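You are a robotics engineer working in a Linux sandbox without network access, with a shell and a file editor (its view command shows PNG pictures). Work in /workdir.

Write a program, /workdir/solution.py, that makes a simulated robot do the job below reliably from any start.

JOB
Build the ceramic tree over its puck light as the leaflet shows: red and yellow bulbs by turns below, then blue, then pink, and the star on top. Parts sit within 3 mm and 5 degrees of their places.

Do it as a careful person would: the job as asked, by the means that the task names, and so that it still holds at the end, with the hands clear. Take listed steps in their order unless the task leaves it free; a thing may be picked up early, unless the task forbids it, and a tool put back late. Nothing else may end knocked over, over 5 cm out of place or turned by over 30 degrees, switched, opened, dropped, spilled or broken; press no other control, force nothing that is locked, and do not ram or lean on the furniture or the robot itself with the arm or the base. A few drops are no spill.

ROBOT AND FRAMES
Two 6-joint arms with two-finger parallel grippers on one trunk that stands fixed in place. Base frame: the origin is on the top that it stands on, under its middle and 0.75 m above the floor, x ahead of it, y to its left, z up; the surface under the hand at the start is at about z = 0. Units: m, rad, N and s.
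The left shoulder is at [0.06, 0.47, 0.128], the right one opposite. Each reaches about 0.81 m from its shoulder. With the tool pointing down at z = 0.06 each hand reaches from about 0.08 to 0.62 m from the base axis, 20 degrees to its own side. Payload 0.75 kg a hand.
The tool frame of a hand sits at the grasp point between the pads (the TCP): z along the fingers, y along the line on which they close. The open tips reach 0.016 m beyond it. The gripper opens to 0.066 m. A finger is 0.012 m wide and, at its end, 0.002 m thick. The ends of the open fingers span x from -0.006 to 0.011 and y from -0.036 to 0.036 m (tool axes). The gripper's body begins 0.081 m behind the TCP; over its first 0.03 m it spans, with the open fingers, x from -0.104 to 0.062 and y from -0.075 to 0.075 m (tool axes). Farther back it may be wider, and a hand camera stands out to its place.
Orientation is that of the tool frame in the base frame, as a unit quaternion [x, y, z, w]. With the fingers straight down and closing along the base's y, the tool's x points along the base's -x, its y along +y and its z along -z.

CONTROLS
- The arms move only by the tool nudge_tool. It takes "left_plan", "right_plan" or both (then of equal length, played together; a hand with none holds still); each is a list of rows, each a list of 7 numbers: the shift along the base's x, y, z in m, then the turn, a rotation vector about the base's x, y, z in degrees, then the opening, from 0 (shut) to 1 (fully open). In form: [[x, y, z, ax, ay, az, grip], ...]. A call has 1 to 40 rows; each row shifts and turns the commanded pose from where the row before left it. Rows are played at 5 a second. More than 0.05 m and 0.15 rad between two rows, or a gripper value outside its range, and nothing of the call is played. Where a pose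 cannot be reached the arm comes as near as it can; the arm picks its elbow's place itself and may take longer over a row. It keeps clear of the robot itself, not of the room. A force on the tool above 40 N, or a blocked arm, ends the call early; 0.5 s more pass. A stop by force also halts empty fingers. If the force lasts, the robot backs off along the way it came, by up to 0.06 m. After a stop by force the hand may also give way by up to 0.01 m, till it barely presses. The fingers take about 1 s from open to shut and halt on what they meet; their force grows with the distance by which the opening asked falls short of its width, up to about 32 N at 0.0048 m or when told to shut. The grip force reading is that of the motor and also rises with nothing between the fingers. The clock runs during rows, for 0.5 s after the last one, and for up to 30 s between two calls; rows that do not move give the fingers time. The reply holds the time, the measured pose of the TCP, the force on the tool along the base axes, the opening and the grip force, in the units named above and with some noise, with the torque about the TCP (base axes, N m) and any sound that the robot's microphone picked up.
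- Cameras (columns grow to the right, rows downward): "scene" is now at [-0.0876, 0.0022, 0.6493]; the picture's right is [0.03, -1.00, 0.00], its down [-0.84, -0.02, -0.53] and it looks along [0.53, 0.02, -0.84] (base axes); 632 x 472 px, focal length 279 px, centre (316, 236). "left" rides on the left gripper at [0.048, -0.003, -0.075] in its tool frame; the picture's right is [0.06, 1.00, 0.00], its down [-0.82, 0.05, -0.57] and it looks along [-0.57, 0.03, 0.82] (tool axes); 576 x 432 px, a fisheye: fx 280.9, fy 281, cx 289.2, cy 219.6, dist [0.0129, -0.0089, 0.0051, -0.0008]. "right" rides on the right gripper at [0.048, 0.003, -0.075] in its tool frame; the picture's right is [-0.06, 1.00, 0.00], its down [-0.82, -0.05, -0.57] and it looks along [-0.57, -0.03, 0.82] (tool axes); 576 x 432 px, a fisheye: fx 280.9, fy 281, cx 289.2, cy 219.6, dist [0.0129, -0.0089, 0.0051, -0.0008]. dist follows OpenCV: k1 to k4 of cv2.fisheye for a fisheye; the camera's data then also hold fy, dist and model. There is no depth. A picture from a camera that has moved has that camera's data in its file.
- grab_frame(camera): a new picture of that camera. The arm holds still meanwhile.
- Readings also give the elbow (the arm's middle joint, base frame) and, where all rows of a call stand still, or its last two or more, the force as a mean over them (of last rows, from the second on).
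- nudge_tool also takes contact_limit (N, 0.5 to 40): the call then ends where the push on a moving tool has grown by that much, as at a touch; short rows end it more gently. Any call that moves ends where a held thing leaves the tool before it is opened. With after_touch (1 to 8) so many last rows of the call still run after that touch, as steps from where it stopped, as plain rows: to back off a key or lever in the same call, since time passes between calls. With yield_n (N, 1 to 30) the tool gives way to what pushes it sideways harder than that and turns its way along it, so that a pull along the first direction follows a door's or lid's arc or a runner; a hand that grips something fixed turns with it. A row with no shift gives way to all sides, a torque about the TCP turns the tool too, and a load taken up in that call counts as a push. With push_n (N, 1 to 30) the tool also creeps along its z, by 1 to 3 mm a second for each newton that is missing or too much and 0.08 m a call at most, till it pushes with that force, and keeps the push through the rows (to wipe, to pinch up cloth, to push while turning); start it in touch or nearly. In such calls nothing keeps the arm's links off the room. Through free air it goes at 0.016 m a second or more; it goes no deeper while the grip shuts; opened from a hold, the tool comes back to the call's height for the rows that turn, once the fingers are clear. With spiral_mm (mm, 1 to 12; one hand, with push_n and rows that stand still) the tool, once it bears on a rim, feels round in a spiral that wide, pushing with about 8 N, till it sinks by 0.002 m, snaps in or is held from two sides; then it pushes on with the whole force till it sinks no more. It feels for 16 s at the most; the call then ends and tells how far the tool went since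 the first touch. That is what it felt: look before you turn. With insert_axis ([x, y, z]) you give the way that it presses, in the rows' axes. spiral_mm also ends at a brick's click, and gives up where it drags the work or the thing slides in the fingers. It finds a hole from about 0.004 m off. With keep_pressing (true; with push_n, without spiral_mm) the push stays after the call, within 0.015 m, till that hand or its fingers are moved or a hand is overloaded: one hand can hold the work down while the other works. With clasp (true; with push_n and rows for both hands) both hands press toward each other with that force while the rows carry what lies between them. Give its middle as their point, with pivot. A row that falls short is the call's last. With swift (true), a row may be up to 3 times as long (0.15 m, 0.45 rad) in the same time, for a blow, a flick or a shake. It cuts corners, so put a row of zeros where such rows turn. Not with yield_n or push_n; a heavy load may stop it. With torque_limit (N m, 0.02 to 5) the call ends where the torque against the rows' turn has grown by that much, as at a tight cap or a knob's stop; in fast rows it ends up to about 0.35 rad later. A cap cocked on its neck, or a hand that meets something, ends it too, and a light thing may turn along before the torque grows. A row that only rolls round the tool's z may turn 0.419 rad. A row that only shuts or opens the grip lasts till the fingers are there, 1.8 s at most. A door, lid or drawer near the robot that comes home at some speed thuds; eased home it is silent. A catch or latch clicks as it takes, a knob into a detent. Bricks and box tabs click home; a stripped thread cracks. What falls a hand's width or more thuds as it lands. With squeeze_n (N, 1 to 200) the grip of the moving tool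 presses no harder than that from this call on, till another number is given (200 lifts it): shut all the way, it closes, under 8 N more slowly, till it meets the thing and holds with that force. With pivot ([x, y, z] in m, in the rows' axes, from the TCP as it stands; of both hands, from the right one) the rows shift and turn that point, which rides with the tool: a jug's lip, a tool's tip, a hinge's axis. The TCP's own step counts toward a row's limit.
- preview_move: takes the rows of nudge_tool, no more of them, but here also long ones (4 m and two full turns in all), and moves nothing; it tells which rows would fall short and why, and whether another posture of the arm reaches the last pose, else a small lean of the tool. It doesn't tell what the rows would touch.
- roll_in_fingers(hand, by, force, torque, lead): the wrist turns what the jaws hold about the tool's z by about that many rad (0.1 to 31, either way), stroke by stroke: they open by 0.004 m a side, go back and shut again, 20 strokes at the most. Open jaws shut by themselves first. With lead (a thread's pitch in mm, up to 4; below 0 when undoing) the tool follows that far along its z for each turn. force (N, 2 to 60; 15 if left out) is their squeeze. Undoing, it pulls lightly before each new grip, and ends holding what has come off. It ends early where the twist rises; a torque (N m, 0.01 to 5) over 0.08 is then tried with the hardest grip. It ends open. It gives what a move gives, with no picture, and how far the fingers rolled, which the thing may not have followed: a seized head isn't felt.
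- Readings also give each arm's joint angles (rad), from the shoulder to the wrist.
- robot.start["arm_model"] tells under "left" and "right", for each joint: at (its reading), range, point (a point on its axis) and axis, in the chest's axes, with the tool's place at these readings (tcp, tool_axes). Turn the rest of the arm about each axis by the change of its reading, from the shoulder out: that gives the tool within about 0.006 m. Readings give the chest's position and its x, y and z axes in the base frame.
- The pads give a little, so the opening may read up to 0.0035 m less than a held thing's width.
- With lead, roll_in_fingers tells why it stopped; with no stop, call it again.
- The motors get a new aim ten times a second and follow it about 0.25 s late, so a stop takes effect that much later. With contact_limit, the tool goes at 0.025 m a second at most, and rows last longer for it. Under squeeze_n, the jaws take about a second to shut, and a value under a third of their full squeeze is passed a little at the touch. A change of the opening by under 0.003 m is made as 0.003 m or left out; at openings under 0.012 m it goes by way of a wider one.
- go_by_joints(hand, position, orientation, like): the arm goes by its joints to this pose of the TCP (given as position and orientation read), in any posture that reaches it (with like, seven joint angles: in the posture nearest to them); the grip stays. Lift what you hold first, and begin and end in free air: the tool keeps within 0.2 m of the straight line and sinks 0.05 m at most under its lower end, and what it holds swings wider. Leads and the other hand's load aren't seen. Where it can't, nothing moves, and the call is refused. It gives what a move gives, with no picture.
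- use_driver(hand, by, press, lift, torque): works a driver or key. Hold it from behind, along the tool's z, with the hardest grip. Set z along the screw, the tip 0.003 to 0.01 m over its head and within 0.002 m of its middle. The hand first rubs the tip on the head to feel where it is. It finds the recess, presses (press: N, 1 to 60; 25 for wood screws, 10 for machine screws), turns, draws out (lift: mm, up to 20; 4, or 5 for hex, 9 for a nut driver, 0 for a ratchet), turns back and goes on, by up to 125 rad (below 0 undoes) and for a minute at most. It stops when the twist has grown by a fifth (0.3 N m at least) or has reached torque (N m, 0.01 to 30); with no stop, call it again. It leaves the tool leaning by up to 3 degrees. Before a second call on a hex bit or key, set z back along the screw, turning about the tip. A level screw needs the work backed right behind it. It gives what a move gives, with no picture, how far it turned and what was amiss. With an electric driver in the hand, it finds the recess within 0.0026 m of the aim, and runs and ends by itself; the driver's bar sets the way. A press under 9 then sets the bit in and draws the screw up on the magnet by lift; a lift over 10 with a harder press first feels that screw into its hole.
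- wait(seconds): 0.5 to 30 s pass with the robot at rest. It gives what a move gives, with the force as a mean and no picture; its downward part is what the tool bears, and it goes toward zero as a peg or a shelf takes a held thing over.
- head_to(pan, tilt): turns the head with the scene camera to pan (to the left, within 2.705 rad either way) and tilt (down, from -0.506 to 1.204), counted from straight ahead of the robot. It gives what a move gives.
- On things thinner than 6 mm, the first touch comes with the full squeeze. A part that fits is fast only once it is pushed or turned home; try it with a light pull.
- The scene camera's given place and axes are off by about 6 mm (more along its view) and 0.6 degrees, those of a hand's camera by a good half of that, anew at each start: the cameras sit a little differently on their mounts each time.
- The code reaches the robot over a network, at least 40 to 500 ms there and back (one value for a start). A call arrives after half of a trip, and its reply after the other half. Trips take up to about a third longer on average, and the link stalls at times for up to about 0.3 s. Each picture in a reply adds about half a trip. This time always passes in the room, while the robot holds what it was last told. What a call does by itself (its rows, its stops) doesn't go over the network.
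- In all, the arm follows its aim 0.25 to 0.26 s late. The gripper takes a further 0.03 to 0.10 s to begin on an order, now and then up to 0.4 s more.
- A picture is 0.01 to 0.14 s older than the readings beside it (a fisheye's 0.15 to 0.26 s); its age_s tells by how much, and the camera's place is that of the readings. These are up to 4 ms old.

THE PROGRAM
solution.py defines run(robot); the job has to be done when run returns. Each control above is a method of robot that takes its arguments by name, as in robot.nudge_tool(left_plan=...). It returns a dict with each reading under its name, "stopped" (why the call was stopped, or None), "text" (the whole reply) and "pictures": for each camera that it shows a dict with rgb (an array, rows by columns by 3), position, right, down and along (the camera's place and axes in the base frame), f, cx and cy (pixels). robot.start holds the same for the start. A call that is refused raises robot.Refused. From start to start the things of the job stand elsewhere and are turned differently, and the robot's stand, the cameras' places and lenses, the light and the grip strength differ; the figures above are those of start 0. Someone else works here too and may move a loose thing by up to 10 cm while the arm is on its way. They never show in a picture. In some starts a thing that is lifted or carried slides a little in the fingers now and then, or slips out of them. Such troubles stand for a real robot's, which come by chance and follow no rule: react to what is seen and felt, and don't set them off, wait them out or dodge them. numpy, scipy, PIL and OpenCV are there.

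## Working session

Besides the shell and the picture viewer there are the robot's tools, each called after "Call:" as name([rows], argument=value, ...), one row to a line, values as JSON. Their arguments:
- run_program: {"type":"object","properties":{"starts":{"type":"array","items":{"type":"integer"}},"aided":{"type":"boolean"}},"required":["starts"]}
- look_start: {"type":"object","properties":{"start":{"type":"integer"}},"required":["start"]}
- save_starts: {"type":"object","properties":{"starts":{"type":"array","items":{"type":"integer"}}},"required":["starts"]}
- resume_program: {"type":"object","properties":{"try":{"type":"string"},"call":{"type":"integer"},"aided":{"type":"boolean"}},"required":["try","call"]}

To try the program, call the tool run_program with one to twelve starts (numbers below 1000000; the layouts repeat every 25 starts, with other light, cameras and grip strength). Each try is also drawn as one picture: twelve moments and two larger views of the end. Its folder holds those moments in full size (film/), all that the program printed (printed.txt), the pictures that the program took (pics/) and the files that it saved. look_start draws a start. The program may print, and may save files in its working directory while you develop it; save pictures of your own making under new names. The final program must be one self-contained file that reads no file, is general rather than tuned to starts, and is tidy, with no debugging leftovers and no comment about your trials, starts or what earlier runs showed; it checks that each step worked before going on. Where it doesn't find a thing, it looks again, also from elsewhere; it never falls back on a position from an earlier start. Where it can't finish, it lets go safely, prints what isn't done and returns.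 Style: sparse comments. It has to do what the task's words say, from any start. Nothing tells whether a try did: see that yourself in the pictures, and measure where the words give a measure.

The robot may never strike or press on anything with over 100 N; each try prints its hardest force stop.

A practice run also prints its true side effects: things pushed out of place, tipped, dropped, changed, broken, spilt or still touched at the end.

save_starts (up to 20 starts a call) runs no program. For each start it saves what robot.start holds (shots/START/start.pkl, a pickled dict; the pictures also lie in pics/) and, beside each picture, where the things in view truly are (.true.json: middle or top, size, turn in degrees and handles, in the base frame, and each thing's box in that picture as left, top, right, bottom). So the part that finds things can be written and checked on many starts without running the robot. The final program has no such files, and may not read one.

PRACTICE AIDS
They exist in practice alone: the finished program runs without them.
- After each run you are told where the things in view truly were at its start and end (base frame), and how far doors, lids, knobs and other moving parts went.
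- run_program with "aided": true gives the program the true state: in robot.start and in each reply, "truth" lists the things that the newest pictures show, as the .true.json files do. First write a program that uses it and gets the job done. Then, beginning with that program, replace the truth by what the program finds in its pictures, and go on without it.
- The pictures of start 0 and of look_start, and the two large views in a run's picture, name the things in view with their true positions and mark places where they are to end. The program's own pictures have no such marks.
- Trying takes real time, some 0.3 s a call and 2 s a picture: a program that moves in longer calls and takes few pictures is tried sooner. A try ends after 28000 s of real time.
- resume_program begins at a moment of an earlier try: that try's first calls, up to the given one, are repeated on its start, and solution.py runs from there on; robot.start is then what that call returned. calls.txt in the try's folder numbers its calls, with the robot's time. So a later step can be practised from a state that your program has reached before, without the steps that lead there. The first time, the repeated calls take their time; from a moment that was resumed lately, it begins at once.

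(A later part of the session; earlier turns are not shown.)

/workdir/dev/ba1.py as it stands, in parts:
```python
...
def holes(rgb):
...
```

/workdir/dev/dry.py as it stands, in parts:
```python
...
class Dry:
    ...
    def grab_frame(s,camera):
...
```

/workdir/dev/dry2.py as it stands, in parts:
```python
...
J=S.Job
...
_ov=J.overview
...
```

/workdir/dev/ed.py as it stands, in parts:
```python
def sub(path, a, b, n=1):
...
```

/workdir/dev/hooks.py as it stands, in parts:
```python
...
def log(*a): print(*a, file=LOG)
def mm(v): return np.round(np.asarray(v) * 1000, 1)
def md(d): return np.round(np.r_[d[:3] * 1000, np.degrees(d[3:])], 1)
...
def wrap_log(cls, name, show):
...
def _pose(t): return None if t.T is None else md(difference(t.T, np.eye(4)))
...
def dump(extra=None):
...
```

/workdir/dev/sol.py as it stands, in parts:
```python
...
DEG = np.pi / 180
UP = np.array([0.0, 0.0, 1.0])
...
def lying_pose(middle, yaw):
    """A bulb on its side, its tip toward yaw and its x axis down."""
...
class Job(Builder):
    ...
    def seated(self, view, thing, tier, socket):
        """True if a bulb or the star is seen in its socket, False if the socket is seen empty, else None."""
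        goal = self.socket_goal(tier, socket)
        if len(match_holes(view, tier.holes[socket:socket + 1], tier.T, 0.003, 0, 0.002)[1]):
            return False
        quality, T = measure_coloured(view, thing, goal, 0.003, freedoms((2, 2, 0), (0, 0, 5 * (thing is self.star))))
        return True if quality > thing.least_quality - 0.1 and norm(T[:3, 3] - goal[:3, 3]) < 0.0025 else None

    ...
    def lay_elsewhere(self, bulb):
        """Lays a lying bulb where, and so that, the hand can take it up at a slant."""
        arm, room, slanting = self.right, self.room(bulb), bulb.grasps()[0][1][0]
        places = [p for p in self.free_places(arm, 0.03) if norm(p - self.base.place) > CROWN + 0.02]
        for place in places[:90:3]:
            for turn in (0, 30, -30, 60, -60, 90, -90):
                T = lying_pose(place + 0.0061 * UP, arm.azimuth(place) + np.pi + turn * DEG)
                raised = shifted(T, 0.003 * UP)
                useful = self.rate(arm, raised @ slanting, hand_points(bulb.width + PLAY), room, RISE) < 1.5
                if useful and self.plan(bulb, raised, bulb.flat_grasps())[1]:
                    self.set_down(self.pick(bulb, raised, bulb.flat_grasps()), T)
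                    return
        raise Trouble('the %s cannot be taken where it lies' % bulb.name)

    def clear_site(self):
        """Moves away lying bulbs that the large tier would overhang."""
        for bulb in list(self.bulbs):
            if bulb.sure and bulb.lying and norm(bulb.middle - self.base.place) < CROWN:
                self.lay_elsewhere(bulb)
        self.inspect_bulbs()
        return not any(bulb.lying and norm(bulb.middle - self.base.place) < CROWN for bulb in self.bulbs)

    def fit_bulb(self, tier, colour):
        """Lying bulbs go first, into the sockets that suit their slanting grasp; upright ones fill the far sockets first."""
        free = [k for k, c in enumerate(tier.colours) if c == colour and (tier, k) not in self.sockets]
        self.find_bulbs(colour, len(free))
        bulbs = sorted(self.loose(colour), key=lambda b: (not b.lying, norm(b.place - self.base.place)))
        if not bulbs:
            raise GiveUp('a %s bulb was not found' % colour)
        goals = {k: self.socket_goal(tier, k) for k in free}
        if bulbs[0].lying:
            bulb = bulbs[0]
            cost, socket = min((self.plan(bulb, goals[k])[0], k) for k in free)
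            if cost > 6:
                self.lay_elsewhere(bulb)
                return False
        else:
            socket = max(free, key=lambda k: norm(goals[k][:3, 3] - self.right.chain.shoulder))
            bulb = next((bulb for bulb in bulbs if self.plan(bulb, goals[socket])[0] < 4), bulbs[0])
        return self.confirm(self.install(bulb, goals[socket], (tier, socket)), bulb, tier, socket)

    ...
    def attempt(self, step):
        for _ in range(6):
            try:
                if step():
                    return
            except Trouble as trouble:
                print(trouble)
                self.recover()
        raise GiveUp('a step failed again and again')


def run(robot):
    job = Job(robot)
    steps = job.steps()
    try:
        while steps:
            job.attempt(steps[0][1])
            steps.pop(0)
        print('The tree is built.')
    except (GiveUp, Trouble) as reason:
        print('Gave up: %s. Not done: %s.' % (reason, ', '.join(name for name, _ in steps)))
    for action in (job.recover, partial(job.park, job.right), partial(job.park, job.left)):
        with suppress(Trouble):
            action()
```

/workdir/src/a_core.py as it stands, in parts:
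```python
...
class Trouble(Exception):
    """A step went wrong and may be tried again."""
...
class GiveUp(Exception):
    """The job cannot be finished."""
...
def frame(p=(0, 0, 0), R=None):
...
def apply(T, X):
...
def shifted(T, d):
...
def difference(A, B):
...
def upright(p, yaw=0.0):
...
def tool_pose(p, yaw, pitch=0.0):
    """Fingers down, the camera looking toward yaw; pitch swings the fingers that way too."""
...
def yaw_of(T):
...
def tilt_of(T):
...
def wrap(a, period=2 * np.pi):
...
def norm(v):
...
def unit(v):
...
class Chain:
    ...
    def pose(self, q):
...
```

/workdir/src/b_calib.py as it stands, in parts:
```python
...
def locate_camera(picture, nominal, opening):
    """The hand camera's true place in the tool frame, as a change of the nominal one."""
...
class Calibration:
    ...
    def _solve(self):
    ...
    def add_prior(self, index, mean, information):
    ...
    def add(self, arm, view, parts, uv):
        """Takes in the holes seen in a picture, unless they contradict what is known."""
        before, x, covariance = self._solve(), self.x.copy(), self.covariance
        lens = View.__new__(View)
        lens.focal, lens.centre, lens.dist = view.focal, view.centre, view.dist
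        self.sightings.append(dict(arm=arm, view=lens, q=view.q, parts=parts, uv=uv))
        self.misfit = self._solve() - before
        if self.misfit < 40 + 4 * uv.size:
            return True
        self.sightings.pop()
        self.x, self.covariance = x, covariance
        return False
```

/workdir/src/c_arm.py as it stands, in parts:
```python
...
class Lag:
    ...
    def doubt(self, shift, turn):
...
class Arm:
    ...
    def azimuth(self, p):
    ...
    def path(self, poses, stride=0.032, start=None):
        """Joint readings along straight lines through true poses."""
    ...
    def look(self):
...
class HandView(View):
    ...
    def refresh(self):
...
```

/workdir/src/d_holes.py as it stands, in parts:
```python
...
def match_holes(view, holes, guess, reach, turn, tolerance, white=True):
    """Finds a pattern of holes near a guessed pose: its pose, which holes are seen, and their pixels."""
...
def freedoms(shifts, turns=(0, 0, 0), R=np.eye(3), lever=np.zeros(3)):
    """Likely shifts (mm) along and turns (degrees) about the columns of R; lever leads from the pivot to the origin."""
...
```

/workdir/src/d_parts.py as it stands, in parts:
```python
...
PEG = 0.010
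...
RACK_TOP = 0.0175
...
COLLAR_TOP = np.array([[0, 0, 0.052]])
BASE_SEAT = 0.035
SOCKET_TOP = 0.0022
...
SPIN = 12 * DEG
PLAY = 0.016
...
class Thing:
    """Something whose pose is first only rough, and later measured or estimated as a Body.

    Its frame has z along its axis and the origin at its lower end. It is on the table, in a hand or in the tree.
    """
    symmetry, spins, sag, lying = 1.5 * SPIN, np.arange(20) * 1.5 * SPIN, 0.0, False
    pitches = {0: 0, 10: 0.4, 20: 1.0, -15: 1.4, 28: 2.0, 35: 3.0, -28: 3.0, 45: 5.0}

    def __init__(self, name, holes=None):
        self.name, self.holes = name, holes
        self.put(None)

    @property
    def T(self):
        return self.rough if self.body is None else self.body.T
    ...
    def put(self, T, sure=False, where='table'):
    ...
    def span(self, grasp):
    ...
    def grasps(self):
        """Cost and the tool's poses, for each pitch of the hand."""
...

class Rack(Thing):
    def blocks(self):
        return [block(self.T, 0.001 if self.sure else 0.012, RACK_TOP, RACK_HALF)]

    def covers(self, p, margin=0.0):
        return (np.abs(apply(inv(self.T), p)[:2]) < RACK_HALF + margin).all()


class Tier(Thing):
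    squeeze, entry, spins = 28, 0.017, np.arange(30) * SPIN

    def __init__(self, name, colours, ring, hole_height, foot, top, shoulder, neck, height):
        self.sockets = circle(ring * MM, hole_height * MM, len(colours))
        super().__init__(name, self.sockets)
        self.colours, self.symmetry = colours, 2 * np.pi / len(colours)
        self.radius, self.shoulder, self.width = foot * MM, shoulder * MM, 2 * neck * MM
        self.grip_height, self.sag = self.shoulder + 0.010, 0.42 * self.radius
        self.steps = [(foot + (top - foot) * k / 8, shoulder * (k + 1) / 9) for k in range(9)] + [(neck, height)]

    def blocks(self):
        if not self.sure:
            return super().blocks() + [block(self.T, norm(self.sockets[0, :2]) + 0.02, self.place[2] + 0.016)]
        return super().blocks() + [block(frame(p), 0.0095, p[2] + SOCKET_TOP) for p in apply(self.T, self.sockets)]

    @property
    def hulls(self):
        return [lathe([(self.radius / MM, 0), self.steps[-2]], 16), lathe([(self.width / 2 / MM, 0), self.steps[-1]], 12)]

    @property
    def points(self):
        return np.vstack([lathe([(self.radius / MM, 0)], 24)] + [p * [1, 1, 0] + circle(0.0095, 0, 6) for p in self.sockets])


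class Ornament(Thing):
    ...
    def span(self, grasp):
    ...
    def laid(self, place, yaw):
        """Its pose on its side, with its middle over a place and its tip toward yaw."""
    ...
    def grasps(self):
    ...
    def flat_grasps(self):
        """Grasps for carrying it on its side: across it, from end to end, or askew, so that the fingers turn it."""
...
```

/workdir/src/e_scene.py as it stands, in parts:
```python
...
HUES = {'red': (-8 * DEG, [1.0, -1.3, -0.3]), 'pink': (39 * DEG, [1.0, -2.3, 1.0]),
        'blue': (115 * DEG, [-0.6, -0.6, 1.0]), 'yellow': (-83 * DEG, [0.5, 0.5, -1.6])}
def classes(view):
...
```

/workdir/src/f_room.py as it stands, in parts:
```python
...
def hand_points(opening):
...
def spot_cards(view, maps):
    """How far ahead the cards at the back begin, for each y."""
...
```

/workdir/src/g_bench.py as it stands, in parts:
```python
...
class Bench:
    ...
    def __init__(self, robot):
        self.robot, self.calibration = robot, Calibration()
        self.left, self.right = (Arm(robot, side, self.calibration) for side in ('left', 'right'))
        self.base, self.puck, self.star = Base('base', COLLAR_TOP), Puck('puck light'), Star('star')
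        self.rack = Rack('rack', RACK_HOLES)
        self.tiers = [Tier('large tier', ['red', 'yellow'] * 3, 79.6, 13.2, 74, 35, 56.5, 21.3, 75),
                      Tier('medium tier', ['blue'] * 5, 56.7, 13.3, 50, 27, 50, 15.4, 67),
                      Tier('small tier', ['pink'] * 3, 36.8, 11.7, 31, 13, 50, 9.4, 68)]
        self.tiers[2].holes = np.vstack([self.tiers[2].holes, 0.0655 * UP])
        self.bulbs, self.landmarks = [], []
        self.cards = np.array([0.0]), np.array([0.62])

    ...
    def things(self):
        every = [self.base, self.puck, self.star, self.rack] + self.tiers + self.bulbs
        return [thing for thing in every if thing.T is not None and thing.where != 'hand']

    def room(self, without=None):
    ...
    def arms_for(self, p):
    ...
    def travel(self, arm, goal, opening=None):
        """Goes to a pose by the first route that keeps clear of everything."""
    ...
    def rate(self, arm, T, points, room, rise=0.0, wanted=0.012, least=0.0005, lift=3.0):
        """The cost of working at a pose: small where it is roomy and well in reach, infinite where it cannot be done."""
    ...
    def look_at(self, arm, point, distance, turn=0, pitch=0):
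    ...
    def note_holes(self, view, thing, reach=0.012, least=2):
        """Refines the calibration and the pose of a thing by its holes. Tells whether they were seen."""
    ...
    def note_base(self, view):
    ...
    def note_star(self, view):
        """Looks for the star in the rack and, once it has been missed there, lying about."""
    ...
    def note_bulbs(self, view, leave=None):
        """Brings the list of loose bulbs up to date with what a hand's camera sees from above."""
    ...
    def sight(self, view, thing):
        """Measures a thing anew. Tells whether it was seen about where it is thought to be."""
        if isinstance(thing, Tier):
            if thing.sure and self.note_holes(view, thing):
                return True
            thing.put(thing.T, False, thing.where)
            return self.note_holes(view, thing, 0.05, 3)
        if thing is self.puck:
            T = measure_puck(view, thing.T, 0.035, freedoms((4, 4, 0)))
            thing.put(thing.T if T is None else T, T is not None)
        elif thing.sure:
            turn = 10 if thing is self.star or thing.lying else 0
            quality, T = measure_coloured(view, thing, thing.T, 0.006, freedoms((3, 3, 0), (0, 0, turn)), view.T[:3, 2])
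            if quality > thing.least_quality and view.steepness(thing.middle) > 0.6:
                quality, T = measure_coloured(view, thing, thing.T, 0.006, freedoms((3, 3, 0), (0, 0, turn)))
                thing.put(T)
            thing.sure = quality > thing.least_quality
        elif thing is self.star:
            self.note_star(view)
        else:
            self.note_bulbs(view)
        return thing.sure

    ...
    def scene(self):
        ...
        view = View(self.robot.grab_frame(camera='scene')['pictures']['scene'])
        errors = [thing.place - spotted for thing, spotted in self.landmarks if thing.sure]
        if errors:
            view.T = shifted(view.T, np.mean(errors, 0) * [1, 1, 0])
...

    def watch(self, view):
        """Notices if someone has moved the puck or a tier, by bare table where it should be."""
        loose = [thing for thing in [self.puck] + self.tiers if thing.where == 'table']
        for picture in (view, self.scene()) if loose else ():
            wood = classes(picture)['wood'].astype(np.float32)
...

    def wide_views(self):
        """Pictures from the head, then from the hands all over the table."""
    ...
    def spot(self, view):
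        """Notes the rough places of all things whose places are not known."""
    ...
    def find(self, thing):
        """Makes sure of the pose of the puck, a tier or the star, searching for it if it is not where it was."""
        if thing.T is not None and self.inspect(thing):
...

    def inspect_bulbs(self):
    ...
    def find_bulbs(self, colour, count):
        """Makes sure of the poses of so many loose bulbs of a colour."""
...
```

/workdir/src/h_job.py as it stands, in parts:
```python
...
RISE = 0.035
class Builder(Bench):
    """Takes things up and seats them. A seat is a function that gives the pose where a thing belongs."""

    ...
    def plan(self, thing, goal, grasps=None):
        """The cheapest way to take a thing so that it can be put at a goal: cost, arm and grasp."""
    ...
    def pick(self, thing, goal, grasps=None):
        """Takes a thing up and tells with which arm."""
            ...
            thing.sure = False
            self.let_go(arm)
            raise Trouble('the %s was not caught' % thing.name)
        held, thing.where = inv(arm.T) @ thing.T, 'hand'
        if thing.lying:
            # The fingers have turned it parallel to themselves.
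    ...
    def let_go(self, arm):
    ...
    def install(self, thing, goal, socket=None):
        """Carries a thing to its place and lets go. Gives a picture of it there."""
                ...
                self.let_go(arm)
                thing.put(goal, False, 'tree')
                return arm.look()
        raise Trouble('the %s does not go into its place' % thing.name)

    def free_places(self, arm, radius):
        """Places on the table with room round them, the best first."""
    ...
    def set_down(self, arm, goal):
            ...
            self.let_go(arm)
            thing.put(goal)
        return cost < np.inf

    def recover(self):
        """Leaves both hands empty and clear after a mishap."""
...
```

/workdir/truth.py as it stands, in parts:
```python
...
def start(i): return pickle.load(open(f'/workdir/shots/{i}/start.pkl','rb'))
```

```bash
cd /workdir; cat dev/full.py dev/hooks.py dev/dry2.py dev/dry.py dev/h.py dev/ed.py; ls dev
```

```text
def note(self, what, arm, T):
    log('  NOTE', what, arm.thing.name, md(difference(arm.T, T)))
    if NOTE_LOOK: arm.look()
NOTE_LOOK = False
Builder.note = note
wrap_log(Job, 'seated', lambda s, a, r, p: (a[1].name, a[3], r))
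_mc = measure_coloured
def measure_coloured(view, thing, T, *a):
    q, U = _mc(view, thing, T, *a)
    if sys._getframe(1).f_code.co_name in ('seated', 'sight'): log('   fit', thing.name, round(q, 2), md(difference(U, T)))
    return q, U
_attempt = Job.attempt
def attempt(self, step):
    def logged():
        name = getattr(step, 'func', step).__name__; log('STEP', name, [getattr(a, 'name', a) for a in getattr(step, 'args', ())])
        try: r = step()
        except Trouble as t: log('TROUBLE', t); raise
        if not r: print('redo', name, self.right.reply['time']); log('REDO')
        return r
    _attempt(self, logged)
Job.attempt = attempt
_init, _run = Job.__init__, run
def init(self, robot):
    global JOB
    _init(self, robot); JOB = self
Job.__init__ = init
def run(robot):
    try: _run(robot)
    except Exception: traceback.print_exc()
    dump(dict(things=[(t.name, t.where, t.sure, t.T) for t in JOB.things]))


# ---- development hooks
import pickle, time, traceback, sys
np.set_printoptions(precision=1, suppress=True, linewidth=190)
VIEWS, MOVES, LOG = [], [], open('log.txt', 'w', buffering=1)
def log(*a): print(*a, file=LOG)
def mm(v): return np.round(np.asarray(v) * 1000, 1)
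def md(d): return np.round(np.r_[d[:3] * 1000, np.degrees(d[3:])], 1)
_look, _follow = Arm.look, Arm.follow
def _logged(self):
    pic = self.robot.grab_frame(camera=self.side)['pictures'][self.side]; v = HandView(pic, self); r = self.reply
    if self.side + '_orientation' in r: log('   drift', mm(np.array(pic['position']) - (frame(r[self.side + '_position'], Rotation.from_quat(r[self.side + '_orientation']).as_matrix()) @ self.nominal_mount)[:3, 3]), 'model', mm(self.chain.pose(self.q)[:3, 3] - r[self.side + '_position']))
    VIEWS.append(dict(tag=sys._getframe(1).f_code.co_name + '/' + sys._getframe(2).f_code.co_name, rgb=cv2.imencode('.png', v.rgb)[1], focal=v.focal, centre=v.centre, dist=v.dist, T=v.T, tool=v.tool,
                      width=v.width, side=self.side, q=v.q, held=self.held, thing=self.thing and self.thing.name, time=self.reply['time']))
    v.n = len(VIEWS) - 1; log(' view', v.n, VIEWS[-1]['tag'], self.side, self.reply['time']); return v
def _followed(self, path, *a, **k):
    q0 = self.q.copy()
    try: _follow(self, path, *a, **k)
    finally:
        e = difference(self.chain.pose(self.q), self.chain.pose(path[-1])) if path else np.zeros(6)
        f = sys._getframe(2)
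        MOVES.append(dict(side=self.side, q0=q0, path=path, aim=self.aim.copy(), q=self.q.copy(), free=k.get('free', True), thing=self.thing and self.thing.name, by=f.f_code.co_name, e=e, T=self.T, time=self.reply['time']))
        log('   move', f.f_code.co_name, self.side[0], mm(self.place), 'err', md(e), 'w %.1f' % (self.width * 1000), 'F', self.force, self.reply['time'], self.reply.get('sound') or '', self.reply['stopped'] or '')
Arm.look, Arm.follow = _logged, _followed
def wrap_log(cls, name, show):
    f = getattr(cls, name)
    def g(self, *a, **k):
        pre = show(self, a, None, None); r = f(self, *a, **k); log(' ', name, show(self, a, r, pre)); return r
    setattr(cls, name, g)
def _pose(t): return None if t.T is None else md(difference(t.T, np.eye(4)))
wrap_log(Bench, 'note_holes', lambda s, a, r, p: (a[1].name, r, round(getattr(s.calibration, 'misfit', 0)), _pose(a[1]), np.degrees(a[0].arm.offsets)))
wrap_log(Bench, 'note_base', lambda s, a, r, p: (r, round(getattr(s.calibration, 'misfit', 0)), _pose(s.base)))
wrap_log(Bench, 'sight', lambda s, a, r, p: a[1].T if r is None else (a[1].name, r, _pose(a[1]), 'moved', md(difference(a[1].T, p))))
wrap_log(Builder, 'measure_held', lambda s, a, r, p: a[0].arm.held if r is None else (r, 'grip point', mm(apply(a[0].arm.held, a[0].arm.thing.grip_height * UP)), 'change', md(difference(a[0].arm.held, p))))
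wrap_log(Builder, 'aim', lambda s, a, r, p: r is not None and mm(r[:3, 3] - a[1][:3, 3]))
wrap_log(Builder, 'plan', lambda s, a, r, p: r and (a[0].name, round(r[0], 2), r[1] and r[1].side, r[1] and round(180 - np.degrees(tilt_of(r[2])))))
def dump(extra=None):
    pickle.dump((VIEWS, dict(extra or {}, moves=MOVES)), open('views.pkl', 'wb'))
"""planning and motion with perception stubbed out: dry2.py START..."""
import sys; sys.path[:0]=['/workdir','/workdir/dev']
import importlib,numpy as np,os,time
from truth import *
D='/tmp/d%d'%os.getpid(); os.mkdir(D); os.chdir(D); S=importlib.import_module('solution')
src=open('/workdir/dev/dry.py').read(); exec(src[src.index('class Dry'):src.index('S.run(')])
J=S.Job
def sight(self,view,thing): thing.sure=True; return True
J.sight=sight; J.note_base=lambda s,v:(setattr(s.base,'sure',True),True)[1]
J.measure_held=lambda s,v:True; J.aim=lambda s,v,g,*a:g; J.note_bulbs=lambda s,v:None
J.note_holes=lambda s,v,t,*a:(setattr(t,'sure',True),True)[1]
J.seated=lambda s,*a:True
S.measure_coloured=lambda v,t,T,*a:(1.0,T)
def note_star(s,v):
    s.star.put(s.rack.T@S.frame(S.RACK_HOLES[10]-S.PEG*S.UP),True); return True
J.note_star=note_star
_ov=J.overview
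def overview(s):
    _ov(s); tr=things(s.robot.i)
    errs=[]
    for t in s.tiers+[s.puck]:
        for x in tr:
            if x['name'].startswith(t.name.split()[0]):
                errs.append(np.array(x['centre'])*[1,1,0]-t.place); t.put(S.upright(np.array(x['centre'])*[1,1,0],np.radians(x['yaw']+90)),True)
    e=np.median(errs,0); s.base.put(S.shifted(s.base.T,e),True); s.rack.put(S.shifted(s.rack.T,0.6*e),True)
    H=S.apply(s.rack.T,S.RACK_HOLES); inr=[np.array(x['centre']) for x in tr if 'bulb' in x['name'] and x['centre'][2]>0.024]
    for _ in range(2):
        H=S.apply(s.rack.T,S.RACK_HOLES); s.rack.put(S.shifted(s.rack.T,np.mean([p-H[S.norm(H-p).argmin()] for p in inr],0)*[1,1,0]),True)
    H=S.apply(s.rack.T,S.RACK_HOLES); note_star(s,None)
    y=min(s.loose('yellow'),key=lambda b:S.norm(b.place-s.star.place)); s.bulbs.remove(y)
    todo=list(s.bulbs)
    for x in tr:
        if 'bulb' not in x['name']: continue
        c=np.array(x['centre']); b=min([b for b in todo if b.colour in x['name']],key=lambda b:S.norm(b.place-c)); todo.remove(b)
        b.put(S.lying_pose(c*[1,1,0]+0.0061*S.UP,float(os.environ.get('LIE',np.random.rand()*6.28))) if x['tilt']>45 else S.frame(c-0.0185*S.UP),True)
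    for b in todo:
        p=b.place+0.6*e; k=S.norm((H-p)[:,:2]).argmin()
        b.put(S.frame(H[k]-S.PEG*S.UP if s.rack.covers(p,0.005) else p),True)
J.overview=overview
_grip=S.Arm.grip
def grip(self,o,*a,**k):
    _grip(self,o,*a,**k)
    if o==0: self.width=self.robot.w=sys._getframe(1).f_locals['span']
S.Arm.grip=grip
for i in map(int,sys.argv[1:]):
    np.random.seed(i); d=Dry(i); d.i=i; t=time.time(); print('== start',i); S.LOG.seek(0); S.LOG.truncate(); S.run(d); import re; print('costly',' '.join('%s:%s/%s'%(a[:3],b,c) for a,b,c in re.findall(r"plan \('([a-z ]+)', (?:np.float64\()?([0-9.inf]+)\)?, \S+ (\S+)\)\n(?= +move)",open('log.txt').read()) if float(b)>1.5)); print('sim %.0f s, cpu %.0f s, views %d'%(d.t,time.time()-t,len(S.VIEWS))); S.VIEWS.clear()
    if os.environ.get('MAP'):
        import cv2
        im=np.full((560,560,3),255,'u1'); P=lambda p:(int(-p[1]*900+80),int(540-p[0]*900))
        for b in S.JOB.room().blocks:
            c=np.array([[1,1],[1,-1],[-1,-1],[-1,1]])*b[3:5]@S.rot([0,0,b[2]])[:2,:2].T+b[:2]; g=int(max(0,200-b[6]*2000))
            pts=np.array([P(p+b[5]*S.heading(a)[:2]) for p in c for a in np.arange(24)*np.pi/12]); cv2.polylines(im,[cv2.convexHull(pts)],True,(g,g,g))
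        for b in S.JOB.bulbs:
            col={'red':(0,0,255),'blue':(255,0,0),'pink':(255,0,255),'yellow':(0,190,220)}[b.colour]; cv2.circle(im,P(b.middle),4,col,-1); cv2.line(im,P(b.middle),P(S.apply(b.T,0.05*S.UP)),col,2)
        cv2.polylines(im,[np.array([P((x,y)) for y,x in zip(*S.JOB.cards)])],False,(0,128,0)); cv2.putText(im,str(i),(5,20),0,0.7,(0,0,0),2)
        MAPS=globals().get('MAPS',[])+[im]; cv2.imwrite('/workdir/v/a.png',np.vstack([np.hstack((MAPS+[im*0])[k:k+2]) for k in range(0,len(MAPS),2)]))
"""kinematic stand-in for the robot: catches plain bugs before a real try"""
import sys; sys.path[:0]=['/workdir','/workdir/dev']
import importlib,numpy as np,os
from truth import *
os.chdir('/tmp'); S=importlib.import_module('solution')
class Dry:
    class Refused(Exception): pass
    def __init__(s,i):
        s.start=start(i); s.r=dict(s.start); s.t=0
        s.c={k:S.Chain(s.start['arm_model'][k],np.array(s.start['chest position'],float)) for k in('left','right')}
        s.q={k:np.array(s.start[k+'_joint angles'])[S.Chain.JOINTS] for k in s.c}
    def nudge_tool(s,left_plan=None,right_plan=None,**kw):
        for k,rows in(('left',left_plan),('right',right_plan)):
            for r in rows or []:
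                assert np.linalg.norm(r[:3])<=0.05 and np.linalg.norm(np.radians(r[3:6]))<=0.15
                q=s.c[k].joints(S.nudged(s.c[k].pose(s.q[k]),np.r_[r[:3],np.radians(r[3:6])]),s.q[k]); assert q is not None; s.q[k]=q; s.t+=0.2
                s.r[k+'_gripper_width']=r[6]*0.066 or getattr(s,'w',0)
            s.r[k+'_joint angles']=np.insert(s.q[k],2,0); s.r[k+'_position']=s.c[k].pose(s.q[k])[:3,3]
        s.t+=0.7; s.r['time']=round(s.t,1); s.r['stopped']=None; return dict(s.r)
    def grab_frame(s,camera):
        p=dict(s.start['pictures'][camera])
        if camera!='scene': p['rgb']=p['rgb']*0+128
        return {'pictures':{camera:p}}
    def preview_move(s,**k): return {'text':'every row is in reach'}
S.run(Dry(int(sys.argv[1])))
import sys,pickle,time; sys.path[:0]=['/workdir','/workdir/dev']
from sol import *
import sol
from truth import *
np.set_printoptions(precision=3,suppress=True,linewidth=170)
class Fake:
    def __init__(s,start): s.start=start
def mkview(arm,e):
    arm.read(e['r']); v=View(e['pic'],arm.T@arm.mount); v.q,v.arm,v.tool,v.width=arm.q,arm,arm.T,arm.width; return v
def repose(v):
    a=v.arm; v.tool=a.chain.pose(v.q+a.offsets); v.T=v.tool@a.mount; return v
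def bgr(v): return np.ascontiguousarray(np.clip(v.colours,0,255).astype('u1')[...,::-1])
def grid(ims,cols,out='/workdir/v/a.png'):
    ims=list(ims)
    while len(ims)%cols: ims.append(ims[0]*0)
    cv2.imwrite(out,np.vstack([np.hstack(ims[i:i+cols]) for i in range(0,len(ims),cols)]))
def crop(v,c,h,size,*sets):
    s=size/(2*h); M=np.array([[s,0,-(c[0]-h)*s],[0,s,-(c[1]-h)*s]]); im=cv2.warpAffine(bgr(v),M,(size,size),flags=cv2.INTER_CUBIC)
    for uv,col in zip(sets,[(0,255,0),(255,255,0),(0,0,255)]):
        for p in np.reshape(uv,(-1,2)): cv2.circle(im,tuple(np.round((M@[p[0],p[1],1])*16).astype(int).tolist()),16,col,-1,cv2.LINE_AA,4)
    return im
def load(run):
    V,X=pickle.load(open(f'/workdir/runs/{run}/views.pkl','rb')); out=[]
    for d in V:
        v=View.__new__(View); v.__dict__.update(d); out.append(v)
        if v.rgb.ndim<3: v.rgb=cv2.imdecode(v.rgb,1)
    return out,X
def sub(path, a, b, n=1):
    path='/workdir/src/'+path if '/' not in path else path
    s=open(path).read(); assert s.count(a)==n, (path,a,s.count(a)); open(path,'w').write(s.replace(a,b))
def between(path, a, b, new):
    path='/workdir/src/'+path if '/' not in path else path
    s=open(path).read(); i=s.index(a); j=s.index(b,i+1) if b else len(s); open(path,'w').write(s[:i]+new+s[j:])
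ba1.py
ba2.py
cal1.py
cal2.py
cal3.py
cal_small.pkl
cam.py
dry.py
dry2.py
ed.py
exp1.py
exp2.py
exp3.py
exp5.py
fing.py
full.py
h.py
hooks.py
kin.py
lib0.py
m1.py
obs.pkl
shape.py
shape2.py
shape3.py
sol.py
t1.py
t10.py
t11.py
t12.py
t13.py
t2.py
t20.py
t21.py
t3.py
t4.py
t5.py
t6.py
t7.py
t8.py
t9.py
z1.py
```

View /workdir/start0/pics/000_scene.png

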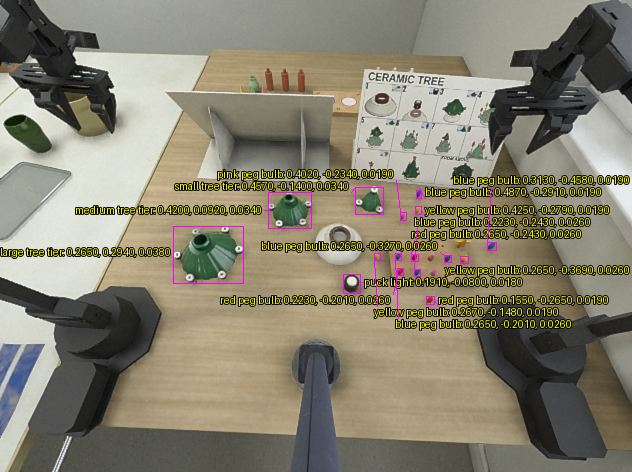

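```bash
cd /workdir; ls runs | tail -30; ls runs/012_start0; cat truth.py; grep -c . runs/012_start0/log.txt; grep -n "STEP" runs/012_start0/log.txt | head -30
```

```text
002_start1
004_start0
005_start0
006_start0
006_start5
007_start1
007_start11
007_start15
007_start22
007_start24
007_start6
008_start0
009_start0
009_start13
009_start3
010_start0
010_start1
010_start2
011_start0
012_start0
012_start1
012_start2
012_start4
013_start24
014_start24
015_start22
calls.txt
film
film.png
log.txt
pics
printed.txt
solution.py
views.pkl
import json,pickle
def things(i):
    out={}
    for c in ('scene','left','right'):
        for t in json.load(open(f'/workdir/shots/{i}/pics/000_{c}.true.json'))['things']:
            out[(t['name'],tuple(t['centre']))]=t
    return sorted(out.values(),key=lambda t:t['name'])
def start(i): return pickle.load(open(f'/workdir/shots/{i}/start.pkl','rb'))
807
1:STEP prepare []
89:STEP clear_site []
90:STEP fit_puck []
121:STEP fit_tier ['large tier']
177:STEP fit_bulb ['large tier', 'red']
208:STEP fit_bulb ['large tier', 'yellow']
241:STEP fit_bulb ['large tier', 'red']
286:STEP fit_bulb ['large tier', 'yellow']
316:STEP fit_bulb ['large tier', 'red']
345:STEP fit_bulb ['large tier', 'yellow']
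375:STEP fit_tier ['medium tier']
432:STEP fit_bulb ['medium tier', 'blue']
458:STEP fit_bulb ['medium tier', 'blue']
501:STEP fit_bulb ['medium tier', 'blue']
532:STEP fit_bulb ['medium tier', 'blue']
561:STEP fit_bulb ['medium tier', 'blue']
593:STEP fit_bulb ['medium tier', 'blue']
622:STEP fit_tier ['small tier']
675:STEP fit_bulb ['small tier', 'pink']
713:STEP fit_bulb ['small tier', 'pink']
746:STEP fit_bulb ['small tier', 'pink']
777:STEP fit_star []
```

```bash
cd /workdir; cp -r src /tmp/src_bak_1150; cat > /tmp/e1.py <<'EOF'
import sys; sys.path.insert(0,'/workdir/dev')
from ed import *
sub('b_calib.py',"""        self.misfit = self._solve() - before
        if self.misfit < 40 + 4 * uv.size:""","""        if self._solve() - before < 40 + 4 * uv.size:""")
sub('d_parts.py',"    symmetry, spins, sag, lying = 1.5 * SPIN, np.arange(20) * 1.5 * SPIN, 0.0, False\n",
 "    symmetry, spins, sag, lying, socket = 1.5 * SPIN, np.arange(20) * 1.5 * SPIN, 0.0, False, None\n")
sub('d_parts.py',"""class Rack(Thing):
""","""class Rack(Thing):
    steps = [(59, 17.5)]

""")
# bench
sub('g_bench.py',"""        self.bulbs, self.landmarks = [], []
""","""        self.parts = [self.base, self.rack, self.puck] + self.tiers
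        self.bulbs, self.landmarks = [], []
""")
sub('g_bench.py',"""        every = [self.base, self.puck, self.star, self.rack] + self.tiers + self.bulbs
        return [thing for thing in every if thing.T is not None and thing.where != 'hand']""",
"""        return [thing for thing in self.parts + [self.star] + self.bulbs if thing.T is not None and thing.where != 'hand']""")
sub('g_bench.py',"""        if isinstance(thing, Tier):
            if thing.sure and self.note_holes(view, thing):
                return True
            thing.put(thing.T, False, thing.where)
            return self.note_holes(view, thing, 0.05, 3)
""","""        if thing.holes is not None:
            if thing.sure and (self.note_base(view) if thing is self.base else self.note_holes(view, thing)):
                return True
            thing.put(thing.T, False, thing.where)
            return self.note_base(view) if thing is self.base else self.note_holes(view, thing, thing.search, 3)
""")
sub('d_parts.py',"    steps = [(59, 17.5)]\n","    steps, search = [(59, 17.5)], 0.02\n")
sub('d_parts.py',"    squeeze, entry, spins = 28, 0.017, np.arange(30) * SPIN\n","    squeeze, entry, search, spins = 28, 0.017, 0.05, np.arange(30) * SPIN\n")
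sub('g_bench.py',"""        errors = [thing.place - spotted for thing, spotted in self.landmarks if thing.sure]
""","""        errors = [thing.place - spotted for thing, spotted in self.landmarks if thing.sure and norm(thing.place - spotted) < 0.025]
""")
sub('g_bench.py','''        """Notices if someone has moved the puck or a tier, by bare table where it should be."""
        loose = [thing for thing in [self.puck] + self.tiers if thing.where == 'table']
''','''        """Notices if someone has moved a part, by bare table where it should be."""
        loose = [thing for thing in self.parts if thing.where == 'table' and thing is not self.rack]
''')
sub('g_bench.py','''"""Makes sure of the pose of the puck, a tier or the star, searching for it if it is not where it was."""''',
 '''"""Makes sure of the pose of a part or the star, searching for it if it is not where it was."""''')
sub('h_job.py','''"""Takes things up and seats them. A seat is a function that gives the pose where a thing belongs."""''','''"""Takes things up and puts them in place."""''')
sub('h_job.py',"""                self.let_go(arm)
                thing.put(goal, False, 'tree')
                return arm.look()
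""","""                thing.put(goal, False, 'tree')
                thing.socket = socket
                self.let_go(arm)
                return arm.look()
""")
sub('h_job.py',"""            self.let_go(arm)
            thing.put(goal)
""","""            thing.put(goal)
            self.let_go(arm)
""")
EOF
python3 /tmp/e1.py
cat > src/i_tree.py <<'EOF'


# ---------------------------------------------------------------- the job

CROWN = 0.135


class Job(Builder):
    """The steps of the job. Each tells whether it is done, and may be tried again."""

    # ---- getting ready

    def overview(self):
        """Finds the rough places of the parts whose places are not known."""
        views = self.wide_views()
        while any(thing.T is None for thing in self.parts):
            view = next(views, None)
            if view is None:
                raise GiveUp('not found: ' + ', '.join(thing.name for thing in self.parts if thing.T is None))
            first = view.dist is None and not self.things
            self.spot(view)
            if first:
                self.cards = spot_cards(view, classes(view))
                self.landmarks = [(thing, thing.place) for thing in (self.base, self.rack) if thing.T is not None]

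    def calibrate_cameras(self):
        for arm in (self.left, self.right):
            picture = self.robot.start['pictures'][arm.side]
            for _ in range(3):
                found = locate_camera(picture, arm.nominal_mount, arm.width)
                if found:
                    self.calibration.add_prior(arm.index[6:], *found)
                    break
                self.travel(arm, tool_pose(arm.place * [0.8, 0.8, 1], 0.0))
                picture = self.robot.grab_frame(camera=arm.side)['pictures'][arm.side]
        return True

    def study(self, arm, thing, height, distance, wanted, sides):
        """Looks at a part from several sides. Tells whether it was seen."""
        seen = 0
        for turn, pitch in sides:
            if self.sight(self.look_at(arm, apply(thing.T, height * UP), distance, turn, pitch), thing):
                seen += 1
            else:
                self.find(thing)
            if seen == wanted:
                break
        return seen > 0

    def calibrate(self, arm):
        tier = min(self.tiers, key=lambda t: norm(t.place - arm.chain.shoulder) - 2 * t.radius)
        sides = (0, 0), (70, 10), (-70, 10), (0, 30), (40, 0), (-40, 20), (110, 0), (-110, 0)
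        return self.study(arm, tier, 0.035, 0.09 + 0.6 * tier.radius, 4, sides)

    def measure_base(self, arm):
        return self.study(arm, self.base, COLLAR_TOP[0, 2], 0.07, 2, ((0, 10), (60, 20), (-60, 20), (0, 30), (100, 0)))

    def survey_rack(self):
        arm, views, seen = self.arms_for(self.rack.place)[0], [], 0
        for turn, pitch, along in ((0, 0, 0), (80, 0, -0.04), (-80, 0, 0.04), (0, 30, 0), (40, 0, 0), (-40, 10, 0)):
            views.append(self.look_at(arm, apply(self.rack.T, [0, along, RACK_TOP]), 0.12, turn, pitch))
            seen += self.note_holes(views[-1], self.rack, self.rack.search, 3)
            if seen == 3:
                break
        if not seen:
            self.rack.put(None)
            return False
        for view in views:
            view.refresh()
            if not self.star.sure:
                self.note_star(view)
        for bulb in self.loose(self.star.colour):
            if not self.star.sure and self.rack.covers(bulb.place, 0.02):
                self.note_star(self.look_at(arm, bulb.middle, 0.08, -30, 20))
        for view in views:
            self.note_bulbs(view)
        return True

    def survey_bulbs(self):
        colours = [colour for tier in self.tiers for colour in tier.colours]
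        for colour in HUES:
            self.find_bulbs(colour, colours.count(colour))
        return True

    # ---- things that lie on their sides

    def handy(self, thing, T):
        """Whether the right hand can take a thing up at a slant if it lies so."""
        grasp = thing.grasps()[0][1][0]
        tool = shifted(T, 0.003 * UP) @ grasp
        return self.rate(self.right, tool, hand_points(thing.span(grasp) + PLAY), self.room(thing), RISE) < 1.5

    def lay_elsewhere(self, thing):
        arm = self.right
        places = [p for p in self.free_places(arm, 0.03) if norm(p - self.base.place) > CROWN + 0.02]
        for place in places[:90:3]:
            for turn in (0, 30, -30, 60, -60, 90, -90):
                T = thing.laid(place, arm.azimuth(place) + np.pi + turn * DEG)
                raised = shifted(T, 0.003 * UP)
                if self.handy(thing, T) and self.plan(thing, raised, thing.flat_grasps())[1]:
                    self.set_down(self.pick(thing, raised, thing.flat_grasps()), T)
                    return
        raise Trouble('the %s cannot be taken where it lies' % thing.name)

    def clear_site(self):
        """Moves away lying bulbs that the large tier would overhang."""
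        while True:
            self.inspect_bulbs()
            near = [bulb for bulb in self.bulbs if bulb.where == 'table' and norm(bulb.middle - self.base.place) < CROWN]
            if not any(bulb.lying for bulb in near):
                return True
            self.lay_elsewhere(next(bulb for bulb in near if bulb.lying))

    # ---- the puck and the tiers

    def fit_puck(self):
        goal = upright(self.base.place + BASE_SEAT * UP)
        if not self.puck.sure:
            self.find(self.puck)
        if not self.base.sure:
            self.measure_base(self.right)
            return False
        if not self.sight(self.install(self.puck, goal), self.puck):
            self.find(self.puck)
        done = norm(self.puck.place - goal[:3, 3]) < 0.003
        self.base.where = self.puck.where = 'tree' if done else 'table'
        return done

    def tier_goal(self, tier):
        """One red, one blue and one pink socket lie on a line, and the star faces along it."""
        k = self.tiers.index(tier)
        if k == 0:
            return upright(self.base.place + BASE_SEAT * UP, self.right.azimuth(self.base.place) + 60 * DEG)
        below = self.tiers[k - 1]
        return upright(apply(below.T, below.shoulder * UP), yaw_of(self.tiers[0].T))

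    def fit_tier(self, tier):
        if tier.where != 'tree':
            self.find(tier)
            self.sight(self.install(tier, self.tier_goal(tier)), tier)
        seen = 0
        for turn in (0, 70, -70, 35, -35):
            seen += self.sight(self.look_at(self.right, tier.middle, 0.08 + 0.6 * tier.radius, turn, 10), tier)
            if seen == 3:
                break
        goal = self.tier_goal(tier)
        turn = wrap(yaw_of(tier.T) - yaw_of(goal), tier.symmetry)
        if tier.sure and norm(tier.place - goal[:3, 3]) < 0.003 and max(tilt_of(tier.T), abs(turn)) < 3 * DEG:
            return True
        tier.where = 'table'
        return False

    # ---- the bulbs and the star

    def socket_goal(self, tier, socket):
        return tier.T @ frame(tier.holes[socket] + (SOCKET_TOP - PEG) * UP)

    def fitted(self):
        return [thing for thing in self.things if thing.where == 'tree' and thing.socket]

    def empty(self, tier):
        taken = [thing.socket for thing in self.fitted()]
        return [k for k in range(len(tier.colours)) if tier.where == 'tree' and (tier, k) not in taken]

    def seated(self, view, thing):
        """True if a bulb or the star is seen in its socket, False if the socket is seen empty, else None."""
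        tier, k = thing.socket
        goal = self.socket_goal(tier, k)
        if len(match_holes(view, tier.holes[k:k + 1], tier.T, 0.003, 0, 0.002)[1]):
            return False
        quality, T = measure_coloured(view, thing, goal, 0.003, freedoms((2, 2, 0), (0, 0, 5 * (thing is self.star))))
        return True if quality > thing.least_quality - 0.1 and norm(T[:3, 3] - goal[:3, 3]) < 0.0035 else None

    def confirm(self, thing, view=None):
        """Checks that a bulb or the star sits in its socket, from other sides while there is doubt."""
        verdict = view and self.seated(view, thing)
        for turn in (0, 60, -60):
            if verdict is None:
                verdict = self.seated(self.look_at(self.right, thing.middle, 0.07, turn, 10), thing)
        if verdict is False:
            thing.put(upright((thing.place + 0.04 * unit(thing.place - thing.socket[0].place)) * [1, 1, 0]))
        else:
            thing.sure = True
        return thing.sure

    def fit_ornament(self, thing, tier, socket):
        goal = self.socket_goal(tier, socket)
        if thing.lying and not self.handy(thing, thing.T) and self.plan(thing, goal)[0] > 6:
            self.lay_elsewhere(thing)
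            return False
        return self.confirm(thing, self.install(thing, goal, (tier, socket)))

    def fit_bulb(self, tier):
        """Awkward bulbs go first, into the sockets that suit them; the others fill the far sockets first."""
        colours = [tier.colours[k] for k in self.empty(tier)]
        if not colours:
            return True
        colour = max(sorted(colours), key=colours.count)
        goals = {k: self.socket_goal(tier, k) for k in self.empty(tier) if tier.colours[k] == colour}
        self.find_bulbs(colour, len(goals))
        bulbs = sorted(self.loose(colour), key=lambda b: (not b.lying, norm(b.place - self.base.place)))
        if not bulbs:
            raise GiveUp('a %s bulb was not found' % colour)
        for bulb in bulbs:
            if bulb.lying or min(norm(bulb.place - self.right.chain.shoulder * [1, 1, 0]), norm(bulb.place) + 0.03) < 0.19:
                cost, socket = min((self.plan(bulb, goal)[0], k) for k, goal in goals.items())
                if bulb.lying or cost < np.inf:
                    return self.fit_ornament(bulb, tier, socket)
        socket = max(goals, key=lambda k: norm(goals[k][:3, 3] - self.right.chain.shoulder))
        return self.fit_ornament(min(bulbs, key=lambda bulb: max(self.plan(bulb, goals[socket])[0], 3)), tier, socket)

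    def fit_bulbs(self):
        """Fills all sockets of the tree as far as it is built, and looks it over."""
        for tier in self.tiers:
            while self.empty(tier):
                self.attempt(partial(self.fit_bulb, tier))
        top = [tier for tier in self.tiers if tier.where == 'tree'][-1]
        for turn in (40, -40):
            view = self.look_at(self.right, top.middle, 0.13, turn, 20)
            if not all([self.seated(view, thing) is not False or self.confirm(thing) for thing in self.fitted()]):
                return False
        return True

    def fit_star(self):
        if self.star.where != 'tree':
            if not self.star.sure:
                self.find(self.star)
            if not self.fit_ornament(self.star, self.tiers[-1], 3):
                return False
        return self.fit_bulbs()

    # ---- the whole

    def steps(self):
        looks = [self.calibrate_cameras]
        for arm in (self.left, self.right):
            looks += [partial(self.calibrate, arm), partial(self.measure_base, arm)]
        steps = [(None, step) for step in looks + [self.survey_rack, self.survey_bulbs, self.clear_site]]
        steps.append((self.puck.name, self.fit_puck))
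        for tier in self.tiers:
            steps += [(tier.name, partial(self.fit_tier, tier)), ('bulbs of the ' + tier.name, self.fit_bulbs)]
        return steps + [(self.star.name, self.fit_star)]

    def attempt(self, step):
        for tried in range(8):
            try:
                if tried:
                    self.recover()
                self.overview()
                if step():
                    return
            except (Trouble, self.robot.Refused) as trouble:
                print('Trouble: %s.' % trouble)
        raise GiveUp('a step failed again and again')


def run(robot):
    job = Job(robot)
    steps = job.steps()
    try:
        while steps:
            job.attempt(steps[0][1])
            steps.pop(0)
        print('The tree is built.')
    except GiveUp as reason:
        print('Gave up: %s. Not done: %s.' % (reason, ', '.join(name for name, _ in steps if name)))
    finally:
        for action in (job.recover, partial(job.park, job.right), partial(job.park, job.left)):
            with suppress(Trouble):
                action()
EOF
cat > dev/full.py <<'EOF'

wrap_log(Job, 'seated', lambda s, a, r, p: (a[1].name, a[1].socket[1], r))
_sink = Builder.sink
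def sink(self, arm, T):
    r = _sink(self, arm, T); log('  SINK', arm.thing.name, r, md(difference(arm.T, T))); return r
Builder.sink = sink
_mc = measure_coloured
def measure_coloured(view, thing, T, *a):
    q, U = _mc(view, thing, T, *a)
    if sys._getframe(1).f_code.co_name in ('seated', 'sight'): log('   fit', thing.name, round(q, 2), md(difference(U, T)))
    return q, U
_attempt = Job.attempt
def attempt(self, step):
    def logged():
        name = getattr(step, 'func', step).__name__; log('STEP', name, [getattr(a, 'name', getattr(a, 'side', a)) for a in getattr(step, 'args', ())], self.right.reply['time'])
        try: r = step()
        except Trouble as t: log('TROUBLE', t); print(name, max(self.right.reply['time'], self.left.reply['time']), end=' '); raise
        if not r: print('redo', name, self.right.reply['time']); log('REDO')
        return r
    _attempt(self, logged)
Job.attempt = attempt
_init, _run = Job.__init__, run
def init(self, robot):
    global JOB
    _init(self, robot); JOB = self
Job.__init__ = init
def run(robot):
    try: _run(robot)
    except Exception: traceback.print_exc()
    dump(dict(things=[(t.name, t.where, t.sure, t.T) for t in JOB.things]))
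EOF
python3 - <<'EOF'
import sys; sys.path.insert(0,'/workdir/dev')
from ed import *
sub('/workdir/dev/hooks.py',"(a[1].name, r, round(getattr(s.calibration, 'misfit', 0)), _pose(a[1])","(a[1].name, r, _pose(a[1])")
sub('/workdir/dev/hooks.py',"(r, round(getattr(s.calibration, 'misfit', 0)), _pose(s.base))","(r, _pose(s.base))")
sub('/workdir/dev/hooks.py',"""    if self.side + '_orientation' in r: log('   drift', mm(np.array(pic['position']) - (frame(r[self.side + '_position'], Rotation.from_quat(r[self.side + '_orientation']).as_matrix()) @ self.nominal_mount)[:3, 3]), 'model', mm(self.chain.pose(self.q)[:3, 3] - r[self.side + '_position']))
""","")
sub('/workdir/dev/dry2.py',"J.note_bulbs=lambda s,v:None","J.note_bulbs=lambda s,*a:None; J.watch=lambda s,v:None")
sub('/workdir/dev/dry2.py',"S.lying_pose(c*[1,1,0]+0.0061*S.UP,","b.laid(c*[1,1,0],")
sub('/workdir/dev/dry2.py',"""def overview(s):
    _ov(s); tr""","""def overview(s):
    if s.things: return
    _ov(s); tr""")
sub('/workdir/dev/dry2.py',"    if o==0: self.width=self.robot.w=sys._getframe(1).f_locals['span']","    L=sys._getframe(1).f_locals\n    if o==0 and 'grasp' in L: self.width=self.robot.w=L['thing'].span(L['grasp'])")
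EOF
./mk.sh dev/full.py; cd dev; time python3 dry2.py 0 1 2 3 2>&1 | tail -30
```

```text
== start 0
The tree is built.
costly 
sim 627 s, cpu 22 s, views 95
== start 1
The tree is built.
costly yel:1.82/10
sim 625 s, cpu 26 s, views 95
== start 2
The tree is built.
costly 
sim 623 s, cpu 25 s, views 95
== start 3
fit_bulb 146.9 Trouble: the right arm has no clear way.
The tree is built.
costly red:4.73/48
sim 665 s, cpu 27 s, views 97
real	1m41.024s
user	1m39.361s
sys	0m0.431s
```

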